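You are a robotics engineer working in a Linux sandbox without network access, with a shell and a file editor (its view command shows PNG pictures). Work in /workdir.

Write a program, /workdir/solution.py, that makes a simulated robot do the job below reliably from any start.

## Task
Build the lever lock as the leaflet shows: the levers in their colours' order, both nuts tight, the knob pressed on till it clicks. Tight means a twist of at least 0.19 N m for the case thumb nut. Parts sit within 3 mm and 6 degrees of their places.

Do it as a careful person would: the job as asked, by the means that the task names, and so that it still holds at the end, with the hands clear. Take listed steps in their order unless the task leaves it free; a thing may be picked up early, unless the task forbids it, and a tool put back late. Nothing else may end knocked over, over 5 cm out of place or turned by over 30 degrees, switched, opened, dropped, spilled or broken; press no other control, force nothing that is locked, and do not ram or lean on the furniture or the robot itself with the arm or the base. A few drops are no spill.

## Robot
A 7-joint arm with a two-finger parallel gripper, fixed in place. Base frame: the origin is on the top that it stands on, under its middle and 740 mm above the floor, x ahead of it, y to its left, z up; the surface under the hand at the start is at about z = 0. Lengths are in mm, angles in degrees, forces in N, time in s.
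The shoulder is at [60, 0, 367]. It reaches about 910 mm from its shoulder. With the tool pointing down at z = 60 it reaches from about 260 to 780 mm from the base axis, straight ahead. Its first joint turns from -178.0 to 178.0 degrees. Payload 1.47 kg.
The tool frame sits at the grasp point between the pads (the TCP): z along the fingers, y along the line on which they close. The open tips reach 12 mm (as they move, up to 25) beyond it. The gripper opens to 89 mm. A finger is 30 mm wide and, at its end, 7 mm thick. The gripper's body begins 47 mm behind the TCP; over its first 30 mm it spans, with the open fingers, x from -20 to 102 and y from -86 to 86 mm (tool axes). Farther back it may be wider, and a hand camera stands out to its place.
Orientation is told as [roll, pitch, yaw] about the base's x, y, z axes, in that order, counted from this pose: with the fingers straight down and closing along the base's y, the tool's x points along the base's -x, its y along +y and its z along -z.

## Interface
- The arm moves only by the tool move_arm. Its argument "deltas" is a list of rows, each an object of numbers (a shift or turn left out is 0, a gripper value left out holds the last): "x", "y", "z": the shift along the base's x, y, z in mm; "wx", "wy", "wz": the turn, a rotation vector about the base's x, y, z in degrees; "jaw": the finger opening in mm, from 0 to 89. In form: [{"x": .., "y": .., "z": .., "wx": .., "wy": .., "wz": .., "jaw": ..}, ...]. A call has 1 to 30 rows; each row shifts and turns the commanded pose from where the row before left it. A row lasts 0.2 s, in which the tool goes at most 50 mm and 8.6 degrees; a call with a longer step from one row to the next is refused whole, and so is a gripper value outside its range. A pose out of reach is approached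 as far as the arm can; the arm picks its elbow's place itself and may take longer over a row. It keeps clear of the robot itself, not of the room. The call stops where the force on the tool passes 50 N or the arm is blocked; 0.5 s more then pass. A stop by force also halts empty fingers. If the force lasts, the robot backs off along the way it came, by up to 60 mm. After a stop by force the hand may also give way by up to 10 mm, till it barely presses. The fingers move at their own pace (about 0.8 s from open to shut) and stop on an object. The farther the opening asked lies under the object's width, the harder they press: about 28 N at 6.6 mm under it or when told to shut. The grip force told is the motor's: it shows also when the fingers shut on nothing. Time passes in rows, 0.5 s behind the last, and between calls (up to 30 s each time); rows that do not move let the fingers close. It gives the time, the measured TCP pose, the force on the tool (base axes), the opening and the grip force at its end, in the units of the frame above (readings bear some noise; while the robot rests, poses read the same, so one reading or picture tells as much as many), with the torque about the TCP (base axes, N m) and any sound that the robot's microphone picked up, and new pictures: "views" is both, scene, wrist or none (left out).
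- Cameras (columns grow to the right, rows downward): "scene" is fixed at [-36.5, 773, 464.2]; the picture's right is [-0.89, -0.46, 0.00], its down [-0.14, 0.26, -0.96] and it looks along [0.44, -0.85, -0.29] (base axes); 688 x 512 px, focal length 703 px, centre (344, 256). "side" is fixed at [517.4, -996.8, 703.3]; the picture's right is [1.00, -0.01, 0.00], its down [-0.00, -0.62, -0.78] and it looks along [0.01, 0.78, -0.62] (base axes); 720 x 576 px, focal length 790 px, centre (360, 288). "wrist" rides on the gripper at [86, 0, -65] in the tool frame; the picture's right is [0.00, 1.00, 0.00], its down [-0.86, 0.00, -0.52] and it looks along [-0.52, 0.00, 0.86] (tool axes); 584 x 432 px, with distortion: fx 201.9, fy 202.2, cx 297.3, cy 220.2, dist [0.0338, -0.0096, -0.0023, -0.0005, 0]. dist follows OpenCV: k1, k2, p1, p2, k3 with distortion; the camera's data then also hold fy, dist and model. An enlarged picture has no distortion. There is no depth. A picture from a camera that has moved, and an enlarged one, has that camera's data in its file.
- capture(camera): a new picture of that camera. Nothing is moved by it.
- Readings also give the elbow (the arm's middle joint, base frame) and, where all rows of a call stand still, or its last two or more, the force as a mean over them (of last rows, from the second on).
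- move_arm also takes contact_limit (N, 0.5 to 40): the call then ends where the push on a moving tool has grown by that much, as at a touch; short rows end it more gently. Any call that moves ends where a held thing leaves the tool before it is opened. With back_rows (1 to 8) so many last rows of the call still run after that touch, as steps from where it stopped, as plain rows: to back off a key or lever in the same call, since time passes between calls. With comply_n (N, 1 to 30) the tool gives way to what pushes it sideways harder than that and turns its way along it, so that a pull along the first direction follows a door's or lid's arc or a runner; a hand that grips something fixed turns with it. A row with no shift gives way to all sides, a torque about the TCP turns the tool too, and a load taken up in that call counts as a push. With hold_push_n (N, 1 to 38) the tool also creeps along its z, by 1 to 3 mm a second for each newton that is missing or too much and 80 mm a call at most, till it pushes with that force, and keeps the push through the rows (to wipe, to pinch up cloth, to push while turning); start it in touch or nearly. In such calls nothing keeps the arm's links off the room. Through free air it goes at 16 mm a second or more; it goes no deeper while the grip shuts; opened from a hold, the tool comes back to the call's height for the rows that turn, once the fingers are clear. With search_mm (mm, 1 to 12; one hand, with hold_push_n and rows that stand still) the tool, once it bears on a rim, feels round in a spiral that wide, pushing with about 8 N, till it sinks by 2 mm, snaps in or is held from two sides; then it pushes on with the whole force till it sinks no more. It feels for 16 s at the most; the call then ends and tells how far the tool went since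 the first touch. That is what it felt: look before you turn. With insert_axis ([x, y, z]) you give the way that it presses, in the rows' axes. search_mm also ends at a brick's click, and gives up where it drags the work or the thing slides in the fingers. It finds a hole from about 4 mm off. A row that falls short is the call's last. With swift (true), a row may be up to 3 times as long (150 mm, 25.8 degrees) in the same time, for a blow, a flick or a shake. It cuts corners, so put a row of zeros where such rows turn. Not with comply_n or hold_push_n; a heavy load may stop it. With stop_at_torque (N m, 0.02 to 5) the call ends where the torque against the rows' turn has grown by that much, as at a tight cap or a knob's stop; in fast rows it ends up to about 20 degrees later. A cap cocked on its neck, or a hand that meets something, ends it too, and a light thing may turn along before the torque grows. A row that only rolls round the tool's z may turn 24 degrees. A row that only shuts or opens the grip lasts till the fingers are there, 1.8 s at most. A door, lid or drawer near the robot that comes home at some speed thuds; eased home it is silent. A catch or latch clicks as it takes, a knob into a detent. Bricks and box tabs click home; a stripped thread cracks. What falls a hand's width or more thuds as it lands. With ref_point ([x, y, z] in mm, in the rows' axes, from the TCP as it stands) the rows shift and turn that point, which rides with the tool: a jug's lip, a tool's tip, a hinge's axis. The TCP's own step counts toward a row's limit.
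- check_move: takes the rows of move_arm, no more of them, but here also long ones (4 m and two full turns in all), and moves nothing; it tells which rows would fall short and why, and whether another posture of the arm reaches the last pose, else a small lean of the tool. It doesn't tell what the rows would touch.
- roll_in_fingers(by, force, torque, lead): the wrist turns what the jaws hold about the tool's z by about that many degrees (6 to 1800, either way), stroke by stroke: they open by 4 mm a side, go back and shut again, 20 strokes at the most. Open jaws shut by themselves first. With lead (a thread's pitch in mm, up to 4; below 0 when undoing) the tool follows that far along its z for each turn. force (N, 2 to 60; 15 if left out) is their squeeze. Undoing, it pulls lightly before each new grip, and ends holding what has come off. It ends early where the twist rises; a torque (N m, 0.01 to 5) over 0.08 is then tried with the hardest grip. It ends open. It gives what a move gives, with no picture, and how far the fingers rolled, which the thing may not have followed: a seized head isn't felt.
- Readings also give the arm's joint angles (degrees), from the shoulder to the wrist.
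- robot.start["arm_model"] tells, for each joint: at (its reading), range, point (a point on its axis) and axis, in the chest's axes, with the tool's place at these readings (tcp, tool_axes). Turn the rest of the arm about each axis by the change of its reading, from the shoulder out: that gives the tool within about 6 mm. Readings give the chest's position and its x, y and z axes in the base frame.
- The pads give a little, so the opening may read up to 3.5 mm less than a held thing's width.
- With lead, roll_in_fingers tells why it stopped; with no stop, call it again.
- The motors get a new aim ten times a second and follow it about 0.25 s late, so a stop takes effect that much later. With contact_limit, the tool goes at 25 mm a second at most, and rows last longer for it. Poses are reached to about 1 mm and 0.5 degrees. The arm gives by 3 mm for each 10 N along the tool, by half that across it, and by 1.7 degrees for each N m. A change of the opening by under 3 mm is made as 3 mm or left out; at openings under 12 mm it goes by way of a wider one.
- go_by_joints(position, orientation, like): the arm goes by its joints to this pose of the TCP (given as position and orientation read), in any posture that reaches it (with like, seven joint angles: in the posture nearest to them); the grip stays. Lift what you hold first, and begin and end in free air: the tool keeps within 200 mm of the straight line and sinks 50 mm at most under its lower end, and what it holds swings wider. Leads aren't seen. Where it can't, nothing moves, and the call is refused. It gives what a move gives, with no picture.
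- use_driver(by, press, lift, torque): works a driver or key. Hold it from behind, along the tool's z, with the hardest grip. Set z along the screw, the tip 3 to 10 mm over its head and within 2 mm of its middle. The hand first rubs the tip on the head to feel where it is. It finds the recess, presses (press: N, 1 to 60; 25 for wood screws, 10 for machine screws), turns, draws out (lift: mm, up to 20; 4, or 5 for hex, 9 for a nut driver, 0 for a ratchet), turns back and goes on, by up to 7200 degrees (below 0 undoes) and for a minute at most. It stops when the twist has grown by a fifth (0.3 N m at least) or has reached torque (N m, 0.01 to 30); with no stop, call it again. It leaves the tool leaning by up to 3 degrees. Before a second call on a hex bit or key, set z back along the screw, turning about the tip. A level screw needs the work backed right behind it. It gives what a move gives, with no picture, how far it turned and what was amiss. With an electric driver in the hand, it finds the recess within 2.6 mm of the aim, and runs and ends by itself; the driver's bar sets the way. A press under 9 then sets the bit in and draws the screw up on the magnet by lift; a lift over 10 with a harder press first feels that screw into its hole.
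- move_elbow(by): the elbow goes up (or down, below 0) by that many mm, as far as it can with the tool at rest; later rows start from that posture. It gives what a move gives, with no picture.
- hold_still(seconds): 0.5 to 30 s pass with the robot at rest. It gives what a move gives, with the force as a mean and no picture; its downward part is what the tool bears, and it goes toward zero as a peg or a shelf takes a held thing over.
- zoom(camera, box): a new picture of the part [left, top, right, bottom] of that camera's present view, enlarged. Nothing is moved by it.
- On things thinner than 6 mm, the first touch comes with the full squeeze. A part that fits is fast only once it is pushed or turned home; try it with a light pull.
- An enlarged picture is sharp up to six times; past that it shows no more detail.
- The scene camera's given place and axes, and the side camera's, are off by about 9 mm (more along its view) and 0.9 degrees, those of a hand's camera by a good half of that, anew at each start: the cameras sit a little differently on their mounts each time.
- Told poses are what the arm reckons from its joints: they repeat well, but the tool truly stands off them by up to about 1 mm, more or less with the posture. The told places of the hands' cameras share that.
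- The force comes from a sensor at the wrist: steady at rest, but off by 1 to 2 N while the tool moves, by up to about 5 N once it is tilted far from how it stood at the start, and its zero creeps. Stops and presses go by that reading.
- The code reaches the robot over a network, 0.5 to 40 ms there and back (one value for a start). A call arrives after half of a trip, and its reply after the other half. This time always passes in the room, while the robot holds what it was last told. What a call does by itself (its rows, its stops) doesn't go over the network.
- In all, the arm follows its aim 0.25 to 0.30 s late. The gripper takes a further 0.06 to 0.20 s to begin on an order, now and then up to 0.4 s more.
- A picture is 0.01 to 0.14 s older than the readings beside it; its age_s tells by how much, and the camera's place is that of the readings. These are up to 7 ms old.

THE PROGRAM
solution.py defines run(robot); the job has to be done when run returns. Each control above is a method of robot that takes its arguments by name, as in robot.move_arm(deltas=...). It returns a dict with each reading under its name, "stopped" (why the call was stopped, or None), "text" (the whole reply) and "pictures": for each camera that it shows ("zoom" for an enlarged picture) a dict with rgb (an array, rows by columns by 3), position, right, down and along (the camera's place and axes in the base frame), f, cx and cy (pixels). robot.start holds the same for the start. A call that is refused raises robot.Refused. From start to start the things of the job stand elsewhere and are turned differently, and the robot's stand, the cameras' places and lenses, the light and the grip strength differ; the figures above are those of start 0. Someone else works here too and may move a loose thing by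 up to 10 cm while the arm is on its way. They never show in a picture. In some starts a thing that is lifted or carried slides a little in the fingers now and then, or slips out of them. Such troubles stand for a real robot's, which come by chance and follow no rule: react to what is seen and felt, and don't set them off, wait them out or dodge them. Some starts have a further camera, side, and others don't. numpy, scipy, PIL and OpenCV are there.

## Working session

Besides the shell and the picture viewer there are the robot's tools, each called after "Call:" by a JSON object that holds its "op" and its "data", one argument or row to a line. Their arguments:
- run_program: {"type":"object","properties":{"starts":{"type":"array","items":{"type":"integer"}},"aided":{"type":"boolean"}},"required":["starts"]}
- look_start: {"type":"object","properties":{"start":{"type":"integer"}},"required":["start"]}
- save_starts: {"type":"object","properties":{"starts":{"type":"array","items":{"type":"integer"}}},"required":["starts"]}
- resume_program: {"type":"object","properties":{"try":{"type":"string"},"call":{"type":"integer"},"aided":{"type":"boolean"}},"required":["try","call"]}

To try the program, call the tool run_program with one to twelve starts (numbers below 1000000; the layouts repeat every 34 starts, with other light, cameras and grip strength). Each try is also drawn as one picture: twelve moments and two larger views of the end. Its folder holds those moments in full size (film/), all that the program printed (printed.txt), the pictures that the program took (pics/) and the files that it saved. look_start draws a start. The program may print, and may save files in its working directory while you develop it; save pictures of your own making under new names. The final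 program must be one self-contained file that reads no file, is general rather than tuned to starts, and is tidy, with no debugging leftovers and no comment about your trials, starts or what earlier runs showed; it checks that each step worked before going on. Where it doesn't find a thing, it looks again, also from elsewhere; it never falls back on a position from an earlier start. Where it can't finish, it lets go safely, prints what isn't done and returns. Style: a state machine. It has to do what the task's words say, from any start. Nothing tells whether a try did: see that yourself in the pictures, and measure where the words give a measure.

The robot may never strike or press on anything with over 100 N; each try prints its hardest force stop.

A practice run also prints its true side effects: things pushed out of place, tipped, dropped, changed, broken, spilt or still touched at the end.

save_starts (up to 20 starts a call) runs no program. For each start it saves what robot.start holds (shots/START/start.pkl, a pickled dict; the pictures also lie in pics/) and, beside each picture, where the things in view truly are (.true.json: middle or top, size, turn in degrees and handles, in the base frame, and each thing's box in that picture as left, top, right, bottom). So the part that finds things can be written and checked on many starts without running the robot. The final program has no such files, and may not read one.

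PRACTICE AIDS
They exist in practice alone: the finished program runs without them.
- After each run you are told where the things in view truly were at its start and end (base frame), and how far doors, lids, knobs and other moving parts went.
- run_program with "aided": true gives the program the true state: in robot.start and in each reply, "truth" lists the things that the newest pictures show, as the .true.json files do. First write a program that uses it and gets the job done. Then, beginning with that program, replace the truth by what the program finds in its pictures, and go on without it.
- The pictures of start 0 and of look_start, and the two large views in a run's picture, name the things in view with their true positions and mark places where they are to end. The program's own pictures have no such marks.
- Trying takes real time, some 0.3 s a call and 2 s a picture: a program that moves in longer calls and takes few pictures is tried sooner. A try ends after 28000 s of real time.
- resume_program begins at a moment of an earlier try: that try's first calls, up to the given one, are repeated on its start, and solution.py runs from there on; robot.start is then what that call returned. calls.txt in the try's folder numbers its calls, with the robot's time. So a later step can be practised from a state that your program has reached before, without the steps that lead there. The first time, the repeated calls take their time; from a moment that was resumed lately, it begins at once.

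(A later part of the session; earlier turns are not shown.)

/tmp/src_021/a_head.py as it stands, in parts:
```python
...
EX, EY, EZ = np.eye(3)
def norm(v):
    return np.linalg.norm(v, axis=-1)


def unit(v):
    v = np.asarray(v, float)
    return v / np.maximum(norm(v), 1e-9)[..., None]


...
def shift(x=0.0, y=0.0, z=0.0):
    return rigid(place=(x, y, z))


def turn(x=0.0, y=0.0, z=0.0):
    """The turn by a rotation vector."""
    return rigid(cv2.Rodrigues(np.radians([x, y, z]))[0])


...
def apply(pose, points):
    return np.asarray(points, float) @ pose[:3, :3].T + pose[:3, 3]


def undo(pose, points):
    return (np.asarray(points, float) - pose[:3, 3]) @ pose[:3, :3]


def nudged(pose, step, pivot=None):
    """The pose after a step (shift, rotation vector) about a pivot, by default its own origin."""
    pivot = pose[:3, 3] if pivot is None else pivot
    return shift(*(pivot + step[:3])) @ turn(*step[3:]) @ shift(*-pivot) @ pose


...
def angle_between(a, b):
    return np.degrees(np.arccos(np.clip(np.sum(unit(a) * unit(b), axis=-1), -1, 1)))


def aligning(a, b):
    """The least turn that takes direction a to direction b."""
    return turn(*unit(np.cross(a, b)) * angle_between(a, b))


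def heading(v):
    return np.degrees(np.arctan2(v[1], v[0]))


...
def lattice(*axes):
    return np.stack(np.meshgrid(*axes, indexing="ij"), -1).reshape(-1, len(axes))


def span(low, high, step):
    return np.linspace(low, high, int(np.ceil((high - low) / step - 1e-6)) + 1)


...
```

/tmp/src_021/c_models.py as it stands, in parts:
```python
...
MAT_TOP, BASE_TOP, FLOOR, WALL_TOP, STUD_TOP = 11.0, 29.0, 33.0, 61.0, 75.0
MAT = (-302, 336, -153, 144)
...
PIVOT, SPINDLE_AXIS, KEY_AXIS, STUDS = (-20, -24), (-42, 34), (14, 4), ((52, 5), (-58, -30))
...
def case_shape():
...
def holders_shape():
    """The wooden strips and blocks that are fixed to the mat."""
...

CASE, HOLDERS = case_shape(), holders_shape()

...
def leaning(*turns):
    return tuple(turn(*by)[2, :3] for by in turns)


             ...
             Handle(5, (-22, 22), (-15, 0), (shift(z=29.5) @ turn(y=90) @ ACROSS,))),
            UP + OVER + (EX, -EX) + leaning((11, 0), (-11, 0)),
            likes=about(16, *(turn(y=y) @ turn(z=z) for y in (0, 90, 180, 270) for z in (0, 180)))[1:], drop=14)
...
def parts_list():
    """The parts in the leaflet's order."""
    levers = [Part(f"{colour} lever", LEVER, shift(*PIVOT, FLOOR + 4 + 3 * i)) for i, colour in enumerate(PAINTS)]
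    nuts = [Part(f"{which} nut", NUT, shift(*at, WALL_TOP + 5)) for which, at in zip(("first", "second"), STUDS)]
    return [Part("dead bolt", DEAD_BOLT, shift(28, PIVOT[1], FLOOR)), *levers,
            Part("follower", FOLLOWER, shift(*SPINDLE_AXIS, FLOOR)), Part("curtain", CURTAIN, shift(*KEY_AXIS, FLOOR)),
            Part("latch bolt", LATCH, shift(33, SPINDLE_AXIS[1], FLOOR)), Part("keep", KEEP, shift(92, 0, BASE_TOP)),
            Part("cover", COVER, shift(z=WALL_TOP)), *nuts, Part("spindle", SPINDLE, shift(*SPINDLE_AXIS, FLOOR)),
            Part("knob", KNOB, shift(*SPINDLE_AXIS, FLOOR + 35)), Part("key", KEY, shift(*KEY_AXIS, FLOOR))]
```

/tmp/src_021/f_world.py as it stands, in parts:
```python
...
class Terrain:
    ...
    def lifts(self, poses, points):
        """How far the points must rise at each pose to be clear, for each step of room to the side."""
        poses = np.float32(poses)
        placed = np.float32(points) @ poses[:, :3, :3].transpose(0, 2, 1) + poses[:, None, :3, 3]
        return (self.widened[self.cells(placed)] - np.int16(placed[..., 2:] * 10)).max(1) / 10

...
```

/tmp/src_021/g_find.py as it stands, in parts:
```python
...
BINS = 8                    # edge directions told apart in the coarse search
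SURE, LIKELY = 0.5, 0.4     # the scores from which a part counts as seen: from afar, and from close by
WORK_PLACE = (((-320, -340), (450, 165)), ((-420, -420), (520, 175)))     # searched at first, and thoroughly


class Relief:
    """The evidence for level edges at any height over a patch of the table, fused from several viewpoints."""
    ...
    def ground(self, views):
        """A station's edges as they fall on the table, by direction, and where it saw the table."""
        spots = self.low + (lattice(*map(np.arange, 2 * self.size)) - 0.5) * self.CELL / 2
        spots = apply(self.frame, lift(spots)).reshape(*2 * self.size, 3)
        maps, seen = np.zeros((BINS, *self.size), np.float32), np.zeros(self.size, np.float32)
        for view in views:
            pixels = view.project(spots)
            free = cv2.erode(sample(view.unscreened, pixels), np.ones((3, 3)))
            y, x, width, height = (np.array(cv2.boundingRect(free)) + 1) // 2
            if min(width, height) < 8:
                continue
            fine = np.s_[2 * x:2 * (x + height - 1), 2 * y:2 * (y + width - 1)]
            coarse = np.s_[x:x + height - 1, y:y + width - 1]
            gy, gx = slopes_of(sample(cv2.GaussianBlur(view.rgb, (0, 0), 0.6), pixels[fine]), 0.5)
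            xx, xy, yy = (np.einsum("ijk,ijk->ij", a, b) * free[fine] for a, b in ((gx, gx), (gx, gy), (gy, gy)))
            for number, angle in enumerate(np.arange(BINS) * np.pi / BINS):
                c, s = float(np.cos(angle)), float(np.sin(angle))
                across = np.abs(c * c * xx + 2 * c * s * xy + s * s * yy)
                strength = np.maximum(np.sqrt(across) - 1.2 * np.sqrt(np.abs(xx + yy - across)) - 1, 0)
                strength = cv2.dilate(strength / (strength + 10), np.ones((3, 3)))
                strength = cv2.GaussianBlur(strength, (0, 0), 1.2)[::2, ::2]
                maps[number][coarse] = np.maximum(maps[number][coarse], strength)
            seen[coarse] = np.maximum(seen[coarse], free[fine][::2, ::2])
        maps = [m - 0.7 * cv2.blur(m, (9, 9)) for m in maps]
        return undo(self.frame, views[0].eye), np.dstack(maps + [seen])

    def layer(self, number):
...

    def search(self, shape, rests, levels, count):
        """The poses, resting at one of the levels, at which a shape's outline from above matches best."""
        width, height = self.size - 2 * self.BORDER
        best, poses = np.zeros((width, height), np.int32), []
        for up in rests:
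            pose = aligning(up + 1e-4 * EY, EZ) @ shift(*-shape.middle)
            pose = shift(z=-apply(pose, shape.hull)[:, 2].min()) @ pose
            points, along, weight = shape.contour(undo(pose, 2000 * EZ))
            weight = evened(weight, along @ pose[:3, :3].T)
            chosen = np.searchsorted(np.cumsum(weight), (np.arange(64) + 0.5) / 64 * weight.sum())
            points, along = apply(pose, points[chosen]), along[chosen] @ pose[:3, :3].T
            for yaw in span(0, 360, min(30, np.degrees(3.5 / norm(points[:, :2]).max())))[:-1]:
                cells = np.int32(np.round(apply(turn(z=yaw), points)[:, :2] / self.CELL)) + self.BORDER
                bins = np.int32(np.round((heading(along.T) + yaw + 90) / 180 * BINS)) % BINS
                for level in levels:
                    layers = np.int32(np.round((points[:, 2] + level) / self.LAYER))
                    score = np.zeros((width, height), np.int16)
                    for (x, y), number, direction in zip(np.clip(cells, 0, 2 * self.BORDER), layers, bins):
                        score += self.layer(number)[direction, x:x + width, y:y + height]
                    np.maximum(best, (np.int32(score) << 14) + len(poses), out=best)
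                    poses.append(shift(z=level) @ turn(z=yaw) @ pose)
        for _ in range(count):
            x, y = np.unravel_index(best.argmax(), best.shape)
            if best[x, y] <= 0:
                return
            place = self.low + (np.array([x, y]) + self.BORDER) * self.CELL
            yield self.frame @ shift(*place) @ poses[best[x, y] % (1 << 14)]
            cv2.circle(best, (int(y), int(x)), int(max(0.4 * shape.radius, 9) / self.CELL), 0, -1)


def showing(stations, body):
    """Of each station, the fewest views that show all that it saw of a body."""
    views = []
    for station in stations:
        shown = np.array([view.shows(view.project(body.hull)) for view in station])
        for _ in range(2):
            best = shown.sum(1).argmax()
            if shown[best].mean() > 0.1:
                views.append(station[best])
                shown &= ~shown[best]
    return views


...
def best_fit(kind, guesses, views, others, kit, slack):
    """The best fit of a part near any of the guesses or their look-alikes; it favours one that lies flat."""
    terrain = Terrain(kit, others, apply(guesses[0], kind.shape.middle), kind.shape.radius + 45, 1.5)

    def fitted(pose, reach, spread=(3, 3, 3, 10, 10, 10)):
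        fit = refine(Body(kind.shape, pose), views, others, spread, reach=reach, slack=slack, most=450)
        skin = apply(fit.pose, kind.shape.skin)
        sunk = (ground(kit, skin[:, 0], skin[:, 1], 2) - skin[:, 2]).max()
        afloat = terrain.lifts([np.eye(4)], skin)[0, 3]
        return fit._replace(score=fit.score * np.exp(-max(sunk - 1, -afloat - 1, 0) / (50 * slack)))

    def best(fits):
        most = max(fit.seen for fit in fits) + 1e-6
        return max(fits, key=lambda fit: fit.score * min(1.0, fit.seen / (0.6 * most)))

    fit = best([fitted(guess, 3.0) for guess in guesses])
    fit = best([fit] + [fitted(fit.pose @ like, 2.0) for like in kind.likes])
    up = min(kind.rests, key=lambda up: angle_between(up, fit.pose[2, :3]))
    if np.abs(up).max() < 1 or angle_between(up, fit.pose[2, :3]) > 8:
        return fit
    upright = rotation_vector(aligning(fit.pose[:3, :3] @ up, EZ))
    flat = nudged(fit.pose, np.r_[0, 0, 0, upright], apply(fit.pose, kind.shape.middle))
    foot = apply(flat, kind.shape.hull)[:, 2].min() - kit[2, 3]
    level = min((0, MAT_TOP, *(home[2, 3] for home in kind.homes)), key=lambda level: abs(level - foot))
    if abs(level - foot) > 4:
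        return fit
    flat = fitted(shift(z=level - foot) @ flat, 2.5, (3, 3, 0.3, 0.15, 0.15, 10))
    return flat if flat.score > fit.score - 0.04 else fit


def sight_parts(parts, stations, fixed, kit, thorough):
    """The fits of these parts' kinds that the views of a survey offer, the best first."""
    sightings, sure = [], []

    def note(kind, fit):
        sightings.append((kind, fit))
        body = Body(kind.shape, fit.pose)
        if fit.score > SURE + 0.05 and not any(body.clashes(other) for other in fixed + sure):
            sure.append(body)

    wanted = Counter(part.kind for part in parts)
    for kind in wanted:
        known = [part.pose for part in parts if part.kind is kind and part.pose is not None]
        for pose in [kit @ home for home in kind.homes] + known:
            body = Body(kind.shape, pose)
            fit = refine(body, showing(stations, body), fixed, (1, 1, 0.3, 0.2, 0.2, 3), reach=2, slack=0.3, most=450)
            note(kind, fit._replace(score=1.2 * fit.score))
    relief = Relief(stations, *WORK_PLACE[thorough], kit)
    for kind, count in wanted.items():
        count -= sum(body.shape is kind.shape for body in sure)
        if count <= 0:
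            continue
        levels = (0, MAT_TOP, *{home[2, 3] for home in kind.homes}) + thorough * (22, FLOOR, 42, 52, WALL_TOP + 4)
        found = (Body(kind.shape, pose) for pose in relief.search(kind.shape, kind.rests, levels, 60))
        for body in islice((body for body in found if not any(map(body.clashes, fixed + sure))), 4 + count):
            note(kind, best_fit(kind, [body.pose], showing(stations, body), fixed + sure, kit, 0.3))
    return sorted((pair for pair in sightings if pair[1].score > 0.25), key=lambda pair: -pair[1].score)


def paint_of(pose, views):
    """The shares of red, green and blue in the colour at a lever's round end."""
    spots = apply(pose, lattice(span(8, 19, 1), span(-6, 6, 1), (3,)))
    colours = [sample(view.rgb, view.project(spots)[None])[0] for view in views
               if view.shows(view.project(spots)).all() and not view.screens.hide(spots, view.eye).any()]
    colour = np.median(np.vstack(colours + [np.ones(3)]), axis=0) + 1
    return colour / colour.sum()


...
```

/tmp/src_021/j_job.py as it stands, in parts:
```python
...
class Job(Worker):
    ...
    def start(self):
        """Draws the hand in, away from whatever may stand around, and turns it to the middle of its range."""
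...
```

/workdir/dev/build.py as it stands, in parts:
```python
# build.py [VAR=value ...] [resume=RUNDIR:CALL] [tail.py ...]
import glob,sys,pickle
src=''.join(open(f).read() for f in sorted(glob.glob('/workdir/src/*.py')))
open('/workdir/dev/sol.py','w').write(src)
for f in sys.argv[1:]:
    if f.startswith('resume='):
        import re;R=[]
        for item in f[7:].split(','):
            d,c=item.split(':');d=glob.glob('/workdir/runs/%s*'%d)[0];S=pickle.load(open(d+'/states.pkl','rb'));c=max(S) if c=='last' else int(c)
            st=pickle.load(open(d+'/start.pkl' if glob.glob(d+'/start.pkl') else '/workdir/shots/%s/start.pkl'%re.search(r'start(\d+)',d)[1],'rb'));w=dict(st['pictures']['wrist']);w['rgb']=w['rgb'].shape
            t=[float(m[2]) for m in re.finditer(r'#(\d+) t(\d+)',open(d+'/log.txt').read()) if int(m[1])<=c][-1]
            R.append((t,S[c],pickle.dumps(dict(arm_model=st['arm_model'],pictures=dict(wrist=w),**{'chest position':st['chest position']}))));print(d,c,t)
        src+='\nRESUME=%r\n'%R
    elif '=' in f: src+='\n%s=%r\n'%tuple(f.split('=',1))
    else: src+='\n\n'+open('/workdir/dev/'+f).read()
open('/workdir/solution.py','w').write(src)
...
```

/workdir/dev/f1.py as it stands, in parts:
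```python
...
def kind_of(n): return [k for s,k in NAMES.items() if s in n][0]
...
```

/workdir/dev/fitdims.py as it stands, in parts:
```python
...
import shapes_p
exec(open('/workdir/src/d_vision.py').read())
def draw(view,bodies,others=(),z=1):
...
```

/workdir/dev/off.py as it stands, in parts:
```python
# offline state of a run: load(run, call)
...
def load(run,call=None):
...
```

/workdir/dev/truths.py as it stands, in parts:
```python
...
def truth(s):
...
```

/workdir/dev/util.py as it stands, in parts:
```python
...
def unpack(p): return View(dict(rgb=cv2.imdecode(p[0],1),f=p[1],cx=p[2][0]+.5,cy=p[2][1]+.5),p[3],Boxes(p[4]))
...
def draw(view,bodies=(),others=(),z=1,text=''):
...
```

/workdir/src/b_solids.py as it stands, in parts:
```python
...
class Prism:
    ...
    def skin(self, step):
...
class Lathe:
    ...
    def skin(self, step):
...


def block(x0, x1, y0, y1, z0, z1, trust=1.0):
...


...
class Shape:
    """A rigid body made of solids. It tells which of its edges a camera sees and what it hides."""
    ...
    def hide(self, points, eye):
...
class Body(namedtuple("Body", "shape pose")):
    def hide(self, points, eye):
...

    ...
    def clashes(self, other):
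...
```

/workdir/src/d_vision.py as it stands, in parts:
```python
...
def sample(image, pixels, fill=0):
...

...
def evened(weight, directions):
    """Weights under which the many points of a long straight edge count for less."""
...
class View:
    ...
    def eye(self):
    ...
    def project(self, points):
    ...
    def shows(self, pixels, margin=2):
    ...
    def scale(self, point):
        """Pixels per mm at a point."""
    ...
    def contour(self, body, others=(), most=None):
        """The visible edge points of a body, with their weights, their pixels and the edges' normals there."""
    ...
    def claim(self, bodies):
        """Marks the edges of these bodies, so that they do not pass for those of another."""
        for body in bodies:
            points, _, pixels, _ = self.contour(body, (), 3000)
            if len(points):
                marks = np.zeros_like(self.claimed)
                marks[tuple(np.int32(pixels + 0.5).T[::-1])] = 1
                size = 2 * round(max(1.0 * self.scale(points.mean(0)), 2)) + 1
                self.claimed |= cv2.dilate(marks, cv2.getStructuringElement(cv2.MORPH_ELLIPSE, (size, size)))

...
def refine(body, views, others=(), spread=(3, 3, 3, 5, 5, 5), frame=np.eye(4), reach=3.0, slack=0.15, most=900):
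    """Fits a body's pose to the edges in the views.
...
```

```bash
cd /workdir && dev/E <<'E'
sub('src/d_vision.py','self.contour(body, (), 3000)','self.contour(body)')
sub('src/c_models.py','CASE, HOLDERS = case_shape(), holders_shape()','CASE, HOLDERS, BARE_MAT = case_shape(), holders_shape(), Shape(block(*MAT, 0, MAT_TOP), cell=4.0)',
'shift(28, PIVOT[1], FLOOR)','shift(27.6, PIVOT[1], FLOOR)')
sub('src/g_find.py','''WORK_PLACE = (((-320, -340), (450, 165)), ((-420, -420), (520, 175)))     # searched at first, and thoroughly
''','''ANY_WAY_UP = tuple(unit([up for up in lattice(*[(-1, 0, 1)] * 3) if up.any()]))
''','''            xx, xy, yy = (np.einsum("ijk,ijk->ij", a, b) * free[fine] for a, b in ((gx, gx), (gx, gy), (gy, gy)))''',
'''            new = free[fine] * (1 - sample(view.claimed, pixels[fine]))
            xx, xy, yy = (np.einsum("ijk,ijk->ij", a, b) * new for a, b in ((gx, gx), (gx, gy), (gy, gy)))''',
'''        skin = apply(fit.pose, kind.shape.skin)
        sunk = (ground(kit, skin[:, 0], skin[:, 1], 2) - skin[:, 2]).max()
        afloat = terrain.lifts([np.eye(4)], skin)[0, 3]
        return fit._replace(score=fit.score * np.exp(-max(sunk - 1, -afloat - 1, 0) / (50 * slack)))''',
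'''        skin = apply(fit.pose, kind.shape.skin)
        sunk = (ground(kit, skin[:, 0], skin[:, 1], 2) - skin[:, 2]).max()
        afloat = -terrain.lifts([np.eye(4)], skin)[0, 3]
        wedged = 60 * max(map(Body(kind.shape, fit.pose).overlap, others))
        return fit._replace(score=fit.score * np.exp(-max(sunk - 1, afloat - 1, wedged - 1, 0) / (50 * slack)))''')
cut('src/g_find.py','def sight_parts(','def paint_of(','''def sight_parts(parts, stations, fixed, kit, area, rigour):
    """The fits of these parts' kinds that the views offer, the best first.

    With rigour 0 the parts are taken to lie on the table or the mat, with 1 also on other things, with 2 in any way.
    """
    sightings, sure = [], []
    views = [view for station in stations for view in station]

    def note(kind, fit):
        sightings.append((kind, fit))
        body = Body(kind.shape, fit.pose)
        if fit.score > SURE + 0.05 and not any(body.clashes(other) for other in fixed + sure):
            sure.append(body)
            for view in views:
                view.claim([body])

    def missing(kind):
        return wanted[kind] - sum(body.shape is kind.shape for body in sure)

    for view in views:
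        view.claim([Body(BARE_MAT, kit), *fixed])
    wanted = Counter(part.kind for part in parts)
    for kind in wanted:
        known = [part.pose for part in parts if part.kind is kind and part.pose is not None]
        for pose in [kit @ home for home in kind.homes] + known:
            body = Body(kind.shape, pose)
            fit = refine(body, showing(stations, body), fixed, (1, 1, 0.3, 0.2, 0.2, 3), reach=2, slack=0.3, most=450)
            note(kind, fit._replace(score=1.2 * fit.score))
    relief = Relief(stations, *area, kit)
    for kind in filter(missing, wanted):
        levels = (0, MAT_TOP, *{home[2, 3] for home in kind.homes}) + (rigour > 0) * (22, FLOOR, 42, 52, WALL_TOP + 4)
        poses = relief.search(kind.shape, kind.rests + (rigour > 1) * ANY_WAY_UP, levels, 60)
        free = (pose for pose in poses if max(map(Body(kind.shape, pose).overlap, fixed + sure)) < 0.03 + 0.1 * rigour)
        for number, pose in enumerate(islice(free, 10 + 5 * rigour)):
            if missing(kind) > 0 or number < 2:
                note(kind, best_fit(kind, [pose], showing(stations, Body(kind.shape, pose)), fixed + sure, kit, 0.3))
    return sorted((pair for pair in sightings if pair[1].score > 0.25), key=lambda pair: -pair[1].score)


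''')
E
python3 dev/build.py >/dev/null; cd dev; cat f1.py | head -20; cat > f5.py <<'E'
# f5.py FILES... : the finder on stored surveys, against the truth
from off import *
from f1 import kind_of
import re
for f in sys.argv[1:]:
    d=pickle.load(open(f,'rb'));K=d[0];S=[[unpack(p) for p in st] for st in d[2] if st];s=int(re.search(r'start(\d+)',f)[1])%34
    parts=parts_list();t0=time.time();o=sight_parts(parts,S,[Body(CASE,K),Body(HOLDERS,K)],K,((-320,-340),(450,165)),0);out=[]
    for k in dict.fromkeys(p.kind for p in parts):
        T=[t for t in truth(s) if kind_of(t['name']) is k];F=[(f.score,Body(k.shape,f.pose).middle) for kk,f in o if kk is k]
        good=[max([sc for sc,m in F if norm(m-t['centre'])<9]+[0]) for t in T];bad=max([sc for sc,m in F if min(norm(m-t['centre']) for t in T)>=9]+[0])
        if min(good)<.5 or bad>.3: out.append('%s %.2f/%.2f'%([p.name for p in parts if p.kind is k][0][:6],min(good),bad))
    print(s,len(S),'%.0fs'%(time.time()-t0),*out,flush=True)
E
(python3 f5.py ../runs/021_start*/survey0.pkl > /tmp/o1 2>&1 &  python3 f5.py ../runs/0{09,10}_start*/survey.pkl > /tmp/o2 2>&1; wait); cat /tmp/o1 /tmp/o2
```

```text
from util import *
NAMES={'dead bolt':DEAD_BOLT,'lock lever':LEVER,'curtain':CURTAIN,'follower':FOLLOWER,'latch bolt':LATCH,'keep':KEEP,'cover':COVER,'spindle':SPINDLE,'bit key':KEY,'nut':NUT,'door knob':KNOB}
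def kind_of(n): return [k for s,k in NAMES.items() if s in n][0]
if __name__=='__main__':
  for s in map(int,sys.argv[1:]):
    K,S,_=survey(s);T=truth(s);t=time.time()
    R=Relief(S,(-320,-320),(430,160),K);print(s,'relief',round(time.time()-t,1))
    others=[Body(CASE,K),Body(HOLDERS,K)]
    for n,k in NAMES.items():
        t=time.time();G=[K@h for h in k.homes]+R.search(k.shape,k.rests,(0,MAT_TOP)+((18,) if k.homes else ()),4+len([1 for x in T if n in x['name']]));t1=time.time()-t;t=time.time();out=[]
        for g in G:
            b=Body(k.shape,g);f=refine(b,showing(S,b),others,spread=(3,3,3,10,10,10),reach=3,slack=.3,most=400);m=Body(k.shape,f.pose).middle
            near=min(T,key=lambda x:norm(m-x['centre']));d=norm(m-near['centre'])
            out.append('%s%.2f'%('*' if d<3 and n in near['name'] else (near['name'].split()[-1][:3] if d<15 else ''),f.score))
        print('  %-10s %.1f %.1f'%(n,t1,time.time()-t),' '.join(out))
10 6 12s curtai 0.65/0.32 keep 0.61/0.47 first  0.49/0.36
13 6 13s curtai 0.59/0.39 latch  0.53/0.32 keep 0.00/0.32
14 6 16s follow 0.51/0.41 curtai 0.00/0.32 latch  0.49/0.30 keep 0.47/0.36 knob 0.46/0.00
2 6 15s latch  0.48/0.40 keep 0.28/0.00 knob 0.47/0.00
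22 6 17s follow 0.44/0.35 curtai 0.48/0.35 latch  0.46/0.26 keep 0.51/0.39 first  0.50/0.33 spindl 0.41/0.31 knob 0.44/0.00 key 0.43/0.00
28 6 14s knob 0.48/0.00
6 6 13s
8 6 20s dead b 0.48/0.28 follow 0.47/0.38 curtai 0.55/0.40 keep 0.47/0.31 spindl 0.44/0.37
0 6 11s knob 0.50/0.00
10 6 10s latch  0.50/0.40 first  0.50/0.36
13 6 13s latch  0.54/0.32 knob 0.00/0.00
14 6 14s curtai 0.49/0.40 latch  0.50/0.31 spindl 0.53/0.37 key 0.50/0.00
21 6 11s
22 6 10s knob 0.46/0.00
24 6 10s follow 0.69/0.52 curtai 0.70/0.35
25 6 14s curtai 0.61/0.36 knob 0.48/0.00
28 6 9s curtai 0.64/0.31 keep 0.62/0.42 knob 0.26/0.00
```

```bash
cd /workdir/dev; grep -h "sight keep" ../runs/021_start{2,13}/log.txt; cat > f4.py <<'E'
# f4.py FILE:name ... : raw relief candidates of one kind, with pictures
from off import *
from f1 import kind_of
import re
ims=[]
for a in sys.argv[1:]:
    f,name=a.split(':');f=glob.glob('../runs/'+f+'*.pkl')[0];s=int(re.search(r'start(\d+)',f)[1])%34
    d=pickle.load(open(f,'rb'));K=d[0];S=[[unpack(p) for p in st] for st in d[2] if st];fixed=[Body(CASE,K),Body(HOLDERS,K)]
    for st in S:
        for v in st: v.claim(fixed+[Body(BARE_MAT,K)])
    t=max([t for t in truth(s) if name in t['name']],key=lambda t:t['tilt']);c=np.array(t['centre'],float);k=kind_of(t['name'])
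    R=Relief(S,(-320,-340),(450,165),K);out=[];best=None
    for i,g in enumerate(R.search(k.shape,k.rests,(0,MAT_TOP),40)):
        b=Body(k.shape,g);near=norm((b.middle-c)[:2])<15
        if near:
            f=best_fit(k,[g],showing(S,b),fixed,K,.3);out.append('%d:%s/%d>%.2f(%s t%d)'%(i,(b.middle-c).round(),angle_between(g[:3,2],EZ),f.score,(Body(k.shape,f.pose).middle-c).round(),angle_between(f.pose[:3,2],EZ)));best=best or f
    print(a,undo(K,c).round(),t['tilt'],' '.join(out));n=0
    for st in S:
        for v in st:
            p=v.project(c)
            if v.shows(p,10) and not v.screens.hide(c[None],v.eye)[0] and n<4:
                h=int((k.shape.radius+15)*v.scale(c));im=draw(v,[Body(k.shape,best.pose)] if best else []);im[v.claimed>0]//=2;im=cv2.getRectSubPix(im,(2*h,2*h),tuple(map(float,p)));ims.append(cv2.resize(im,(300,300),interpolation=cv2.INTER_CUBIC));n+=1
ims+=[ims[0]*0]*(-len(ims)%5)
cv2.imwrite('s.png',np.vstack([np.hstack(ims[i:i+5]) for i in range(0,len(ims),5)]))
E
python3 f4.py 021_start13/survey0:keep 021_start2/survey0:keep 010_start13/survey:knob 010_start28/survey:knob 021_start14/survey0:curtain
```

```text
  sight keep 0.29@211,-171
  sight keep 0.58@213,-166
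  sight keep 
021_start13/survey0:keep [ 255. -179.   24.] 8 0:[-10.  -5.  -9.]/90>0.12([-11.  -6.  -9.] t89) 5:[ 8. 10. -9.]/90>0.09([ 7. 10. -9.] t89)
021_start2/survey0:keep [ 213. -166.   24.] 15 9:[ 1. -5.  3.]/0>0.28([-1. -6.  4.] t5)
010_start13/survey:knob [409. -50.  21.] 173 
010_start28/survey:knob [  45. -120.   41.] 0 
021_start14/survey0:curtain [ 313. -175.    9.] 90 28:[12.  3.  0.]/90>0.42([11.  4.  2.] t85) 38:[ 4. -5. 11.]/90>0.31([ 4. -5. 10.] t119)
```

View /workdir/dev/s.png

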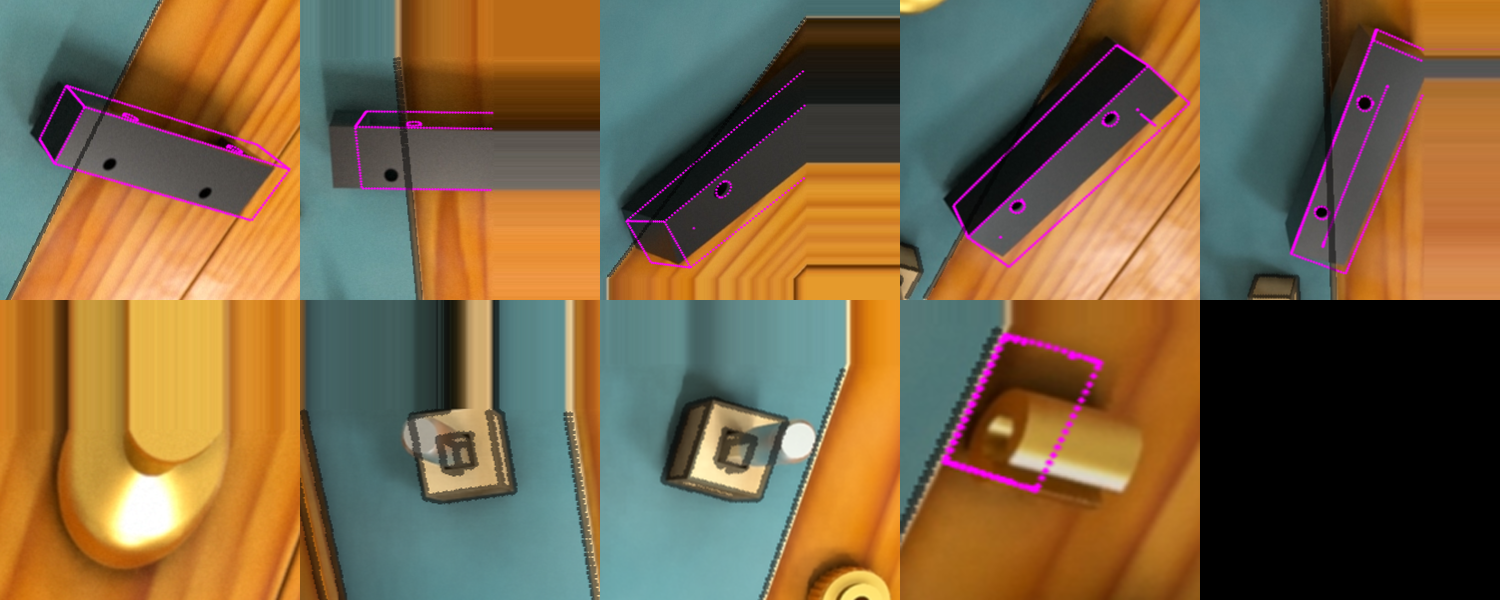

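```bash
cd /workdir && dev/E <<'E'
sub('src/g_find.py','''    fit = best([fit] + [fitted(fit.pose @ like, 2.0) for like in kind.likes])
''','''    for step in SHAKES:
        if 0.2 < fit.score < SURE:
            fit = best([fit, fitted(nudged(fit.pose, step, apply(fit.pose, kind.shape.middle)), 5.0)])
    fit = best([fit] + [fitted(fit.pose @ like, 2.0) for like in kind.likes])
''','''ANY_WAY_UP = ''','''SHAKES = np.kron(np.diag([4, 4, 5, 14, 14, 20]), [[1], [-1]])      # steps that may lead out of a poor fit
ANY_WAY_UP = ''')
sub('src/c_models.py','''leaning((11, 0), (-11, 0)),''','''leaning((11, 0), (-11, 0), (0, 18), (0, -18)),''')
E
python3 dev/build.py >/dev/null; cd dev;(python3 f5.py ../runs/021_start{13,14,2,8}/survey0.pkl > /tmp/o1 2>&1 &  python3 f5.py ../runs/021_start{22,10}/survey0.pkl ../runs/010_start{28,24}/survey.pkl > /tmp/o2 2>&1; wait); cat /tmp/o1 /tmp/o2
cat > a_.py <<'E'
from off import *
ims=[]
for r in (14,2,13):
    K,_,S=pickle.load(open('../runs/021_start%d/survey0.pkl'%r,'rb'));S=[[unpack(p) for p in s] for s in S]
    P=apply(K,lattice(np.arange(-340,480,4),np.arange(-360,180,4),(15,))).reshape(205,135,3)
    n=sum(np.max([sample(v.unscreened,v.project(P)) for v in s],0) for s in S)
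    ims.append(cv2.applyColorMap(cv2.resize(np.uint8(n.T[::-1]*60),None,fx=2,fy=2,interpolation=0),2))
cv2.imwrite('s.png',np.hstack(ims))
E
python3 a_.py
```

```text
13 6 15s curtai 0.59/0.38 latch  0.53/0.40 keep 0.54/0.32
14 6 20s follow 0.51/0.41 curtai 0.00/0.35 latch  0.49/0.33 keep 0.00/0.36 knob 0.46/0.00
2 6 15s curtai 0.66/0.33 latch  0.48/0.40 knob 0.47/0.25
8 6 27s dead b 0.48/0.28 follow 0.47/0.38 curtai 0.55/0.43 keep 0.47/0.31 spindl 0.44/0.41
22 6 26s follow 0.44/0.34 curtai 0.48/0.33 latch  0.46/0.30 keep 0.51/0.39 first  0.50/0.34 spindl 0.41/0.31 knob 0.44/0.00 key 0.43/0.00
10 6 12s curtai 0.65/0.34 keep 0.61/0.52 first  0.49/0.39
28 6 13s curtai 0.64/0.31 keep 0.62/0.40
24 6 12s follow 0.69/0.52 curtai 0.70/0.35 latch  0.61/0.35
```

View /workdir/dev/s.png

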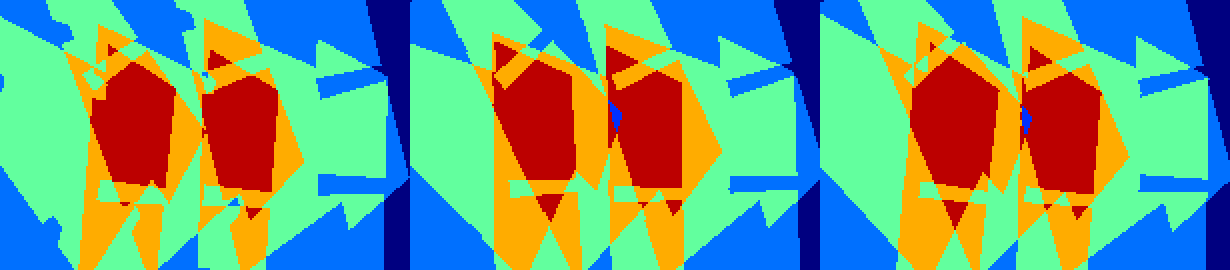

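```bash
cd /workdir && dev/E <<'E'
cut('src/g_find.py','    def search(self','def showing(','''    def matches(self, shape, up, levels):
        """How well a shape's outline from above matches at each spot as it rests one way up; and in which pose."""
        width, height = self.size - 2 * self.BORDER
        best, poses = np.zeros((width, height), np.int32), []
        pose = aligning(up + 1e-4 * EY, EZ) @ shift(*-shape.middle)
        pose = shift(z=-apply(pose, shape.hull)[:, 2].min()) @ pose
        points, along, weight = shape.contour(undo(pose, 2000 * EZ))
        weight = evened(weight, along @ pose[:3, :3].T)
        chosen = np.searchsorted(np.cumsum(weight), (np.arange(64) + 0.5) / 64 * weight.sum())
        points, along = apply(pose, points[chosen]), along[chosen] @ pose[:3, :3].T
        for yaw in span(0, 360, min(30, np.degrees(3.5 / norm(points[:, :2]).max())))[:-1]:
            cells = np.int32(np.round(apply(turn(z=yaw), points)[:, :2] / self.CELL)) + self.BORDER
            bins = np.int32(np.round((heading(along.T) + yaw + 90) / 180 * BINS)) % BINS
            for level in levels:
                layers = np.int32(np.round((points[:, 2] + level) / self.LAYER))
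                score = np.zeros((width, height), np.int16)
                for (x, y), number, direction in zip(np.clip(cells, 0, 2 * self.BORDER), layers, bins):
                    score += self.layer(number)[direction, x:x + width, y:y + height]
                np.maximum(best, (np.int32(score) << 14) + len(poses), out=best)
                poses.append(shift(z=level) @ turn(z=yaw) @ pose)
        return best, poses

    def search(self, shape, ups, levels, count, rivals=3):
        """For each of the spots where a shape matches best, its best poses with different ways up."""
        maps, poses = zip(*(self.matches(shape, up, levels) for up in ups))
        maps, radius = np.array(maps), int(max(0.4 * shape.radius, 9) / self.CELL)
        for _ in range(count):
            peak = np.unravel_index(maps.argmax(), maps.shape)[1:]
            corner = np.maximum(np.array(peak) - radius, 0)
            near = maps[:, corner[0]:peak[0] + radius + 1, corner[1]:peak[1] + radius + 1]
            found = []
            for way in np.argsort(-near.max((1, 2)))[:rivals]:
                cell = corner + np.unravel_index(near[way].argmax(), near[way].shape)
                place = self.low + (cell + self.BORDER) * self.CELL
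                found.append(self.frame @ shift(*place) @ poses[way][near[way].max() % (1 << 14)])
            near[:] = 0
            yield found


''')
cut('src/g_find.py','        poses = relief.search(kind.shape, kind.rests + ','    return sorted((pair','''        spots = relief.search(kind.shape, kind.rests + (rigour > 1) * ANY_WAY_UP, levels, 50, 3 + rigour)
        free = ([pose for pose in poses if max(map(Body(kind.shape, pose).overlap, fixed + sure)) < 0.03 + 0.1 * rigour]
                for poses in spots)
        for number, poses in enumerate(islice(filter(None, free), 10 + 5 * rigour)):
            if missing(kind) > 0 or number < 2:
                note(kind, best_fit(kind, poses, showing(stations, Body(kind.shape, poses[0])), fixed + sure, kit, 0.3))
''')
E
python3 dev/build.py >/dev/null; cd dev;(python3 f5.py ../runs/021_start{13,14,2,8}/survey0.pkl > /tmp/o1 2>&1 &  python3 f5.py ../runs/021_start{22,10}/survey0.pkl ../runs/010_start{28,24,14}/survey.pkl > /tmp/o2 2>&1; wait); cat /tmp/o1 /tmp/o2
```

```text
13 6 20s curtai 0.59/0.38 latch  0.53/0.40 keep 0.54/0.32
14 6 26s follow 0.51/0.38 curtai 0.00/0.40 latch  0.49/0.33 keep 0.47/0.00 knob 0.46/0.00
2 6 19s latch  0.48/0.40 knob 0.47/0.25
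8 6 36s dead b 0.48/0.28 follow 0.47/0.38 curtai 0.55/0.43 keep 0.47/0.31 spindl 0.44/0.41
22 6 34s follow 0.44/0.34 curtai 0.48/0.33 latch  0.46/0.30 keep 0.51/0.39 first  0.50/0.34 spindl 0.41/0.31 knob 0.44/0.00 key 0.43/0.00
10 6 13s curtai 0.65/0.34 keep 0.61/0.52 first  0.49/0.39
28 6 11s latch  0.62/0.40 keep 0.62/0.40
24 6 13s curtai 0.70/0.37 latch  0.61/0.35 keep 0.60/0.31
14 6 22s follow 0.57/0.35 curtai 0.49/0.44 latch  0.50/0.33 keep 0.53/0.33 spindl 0.53/0.40 key 0.50/0.00
```

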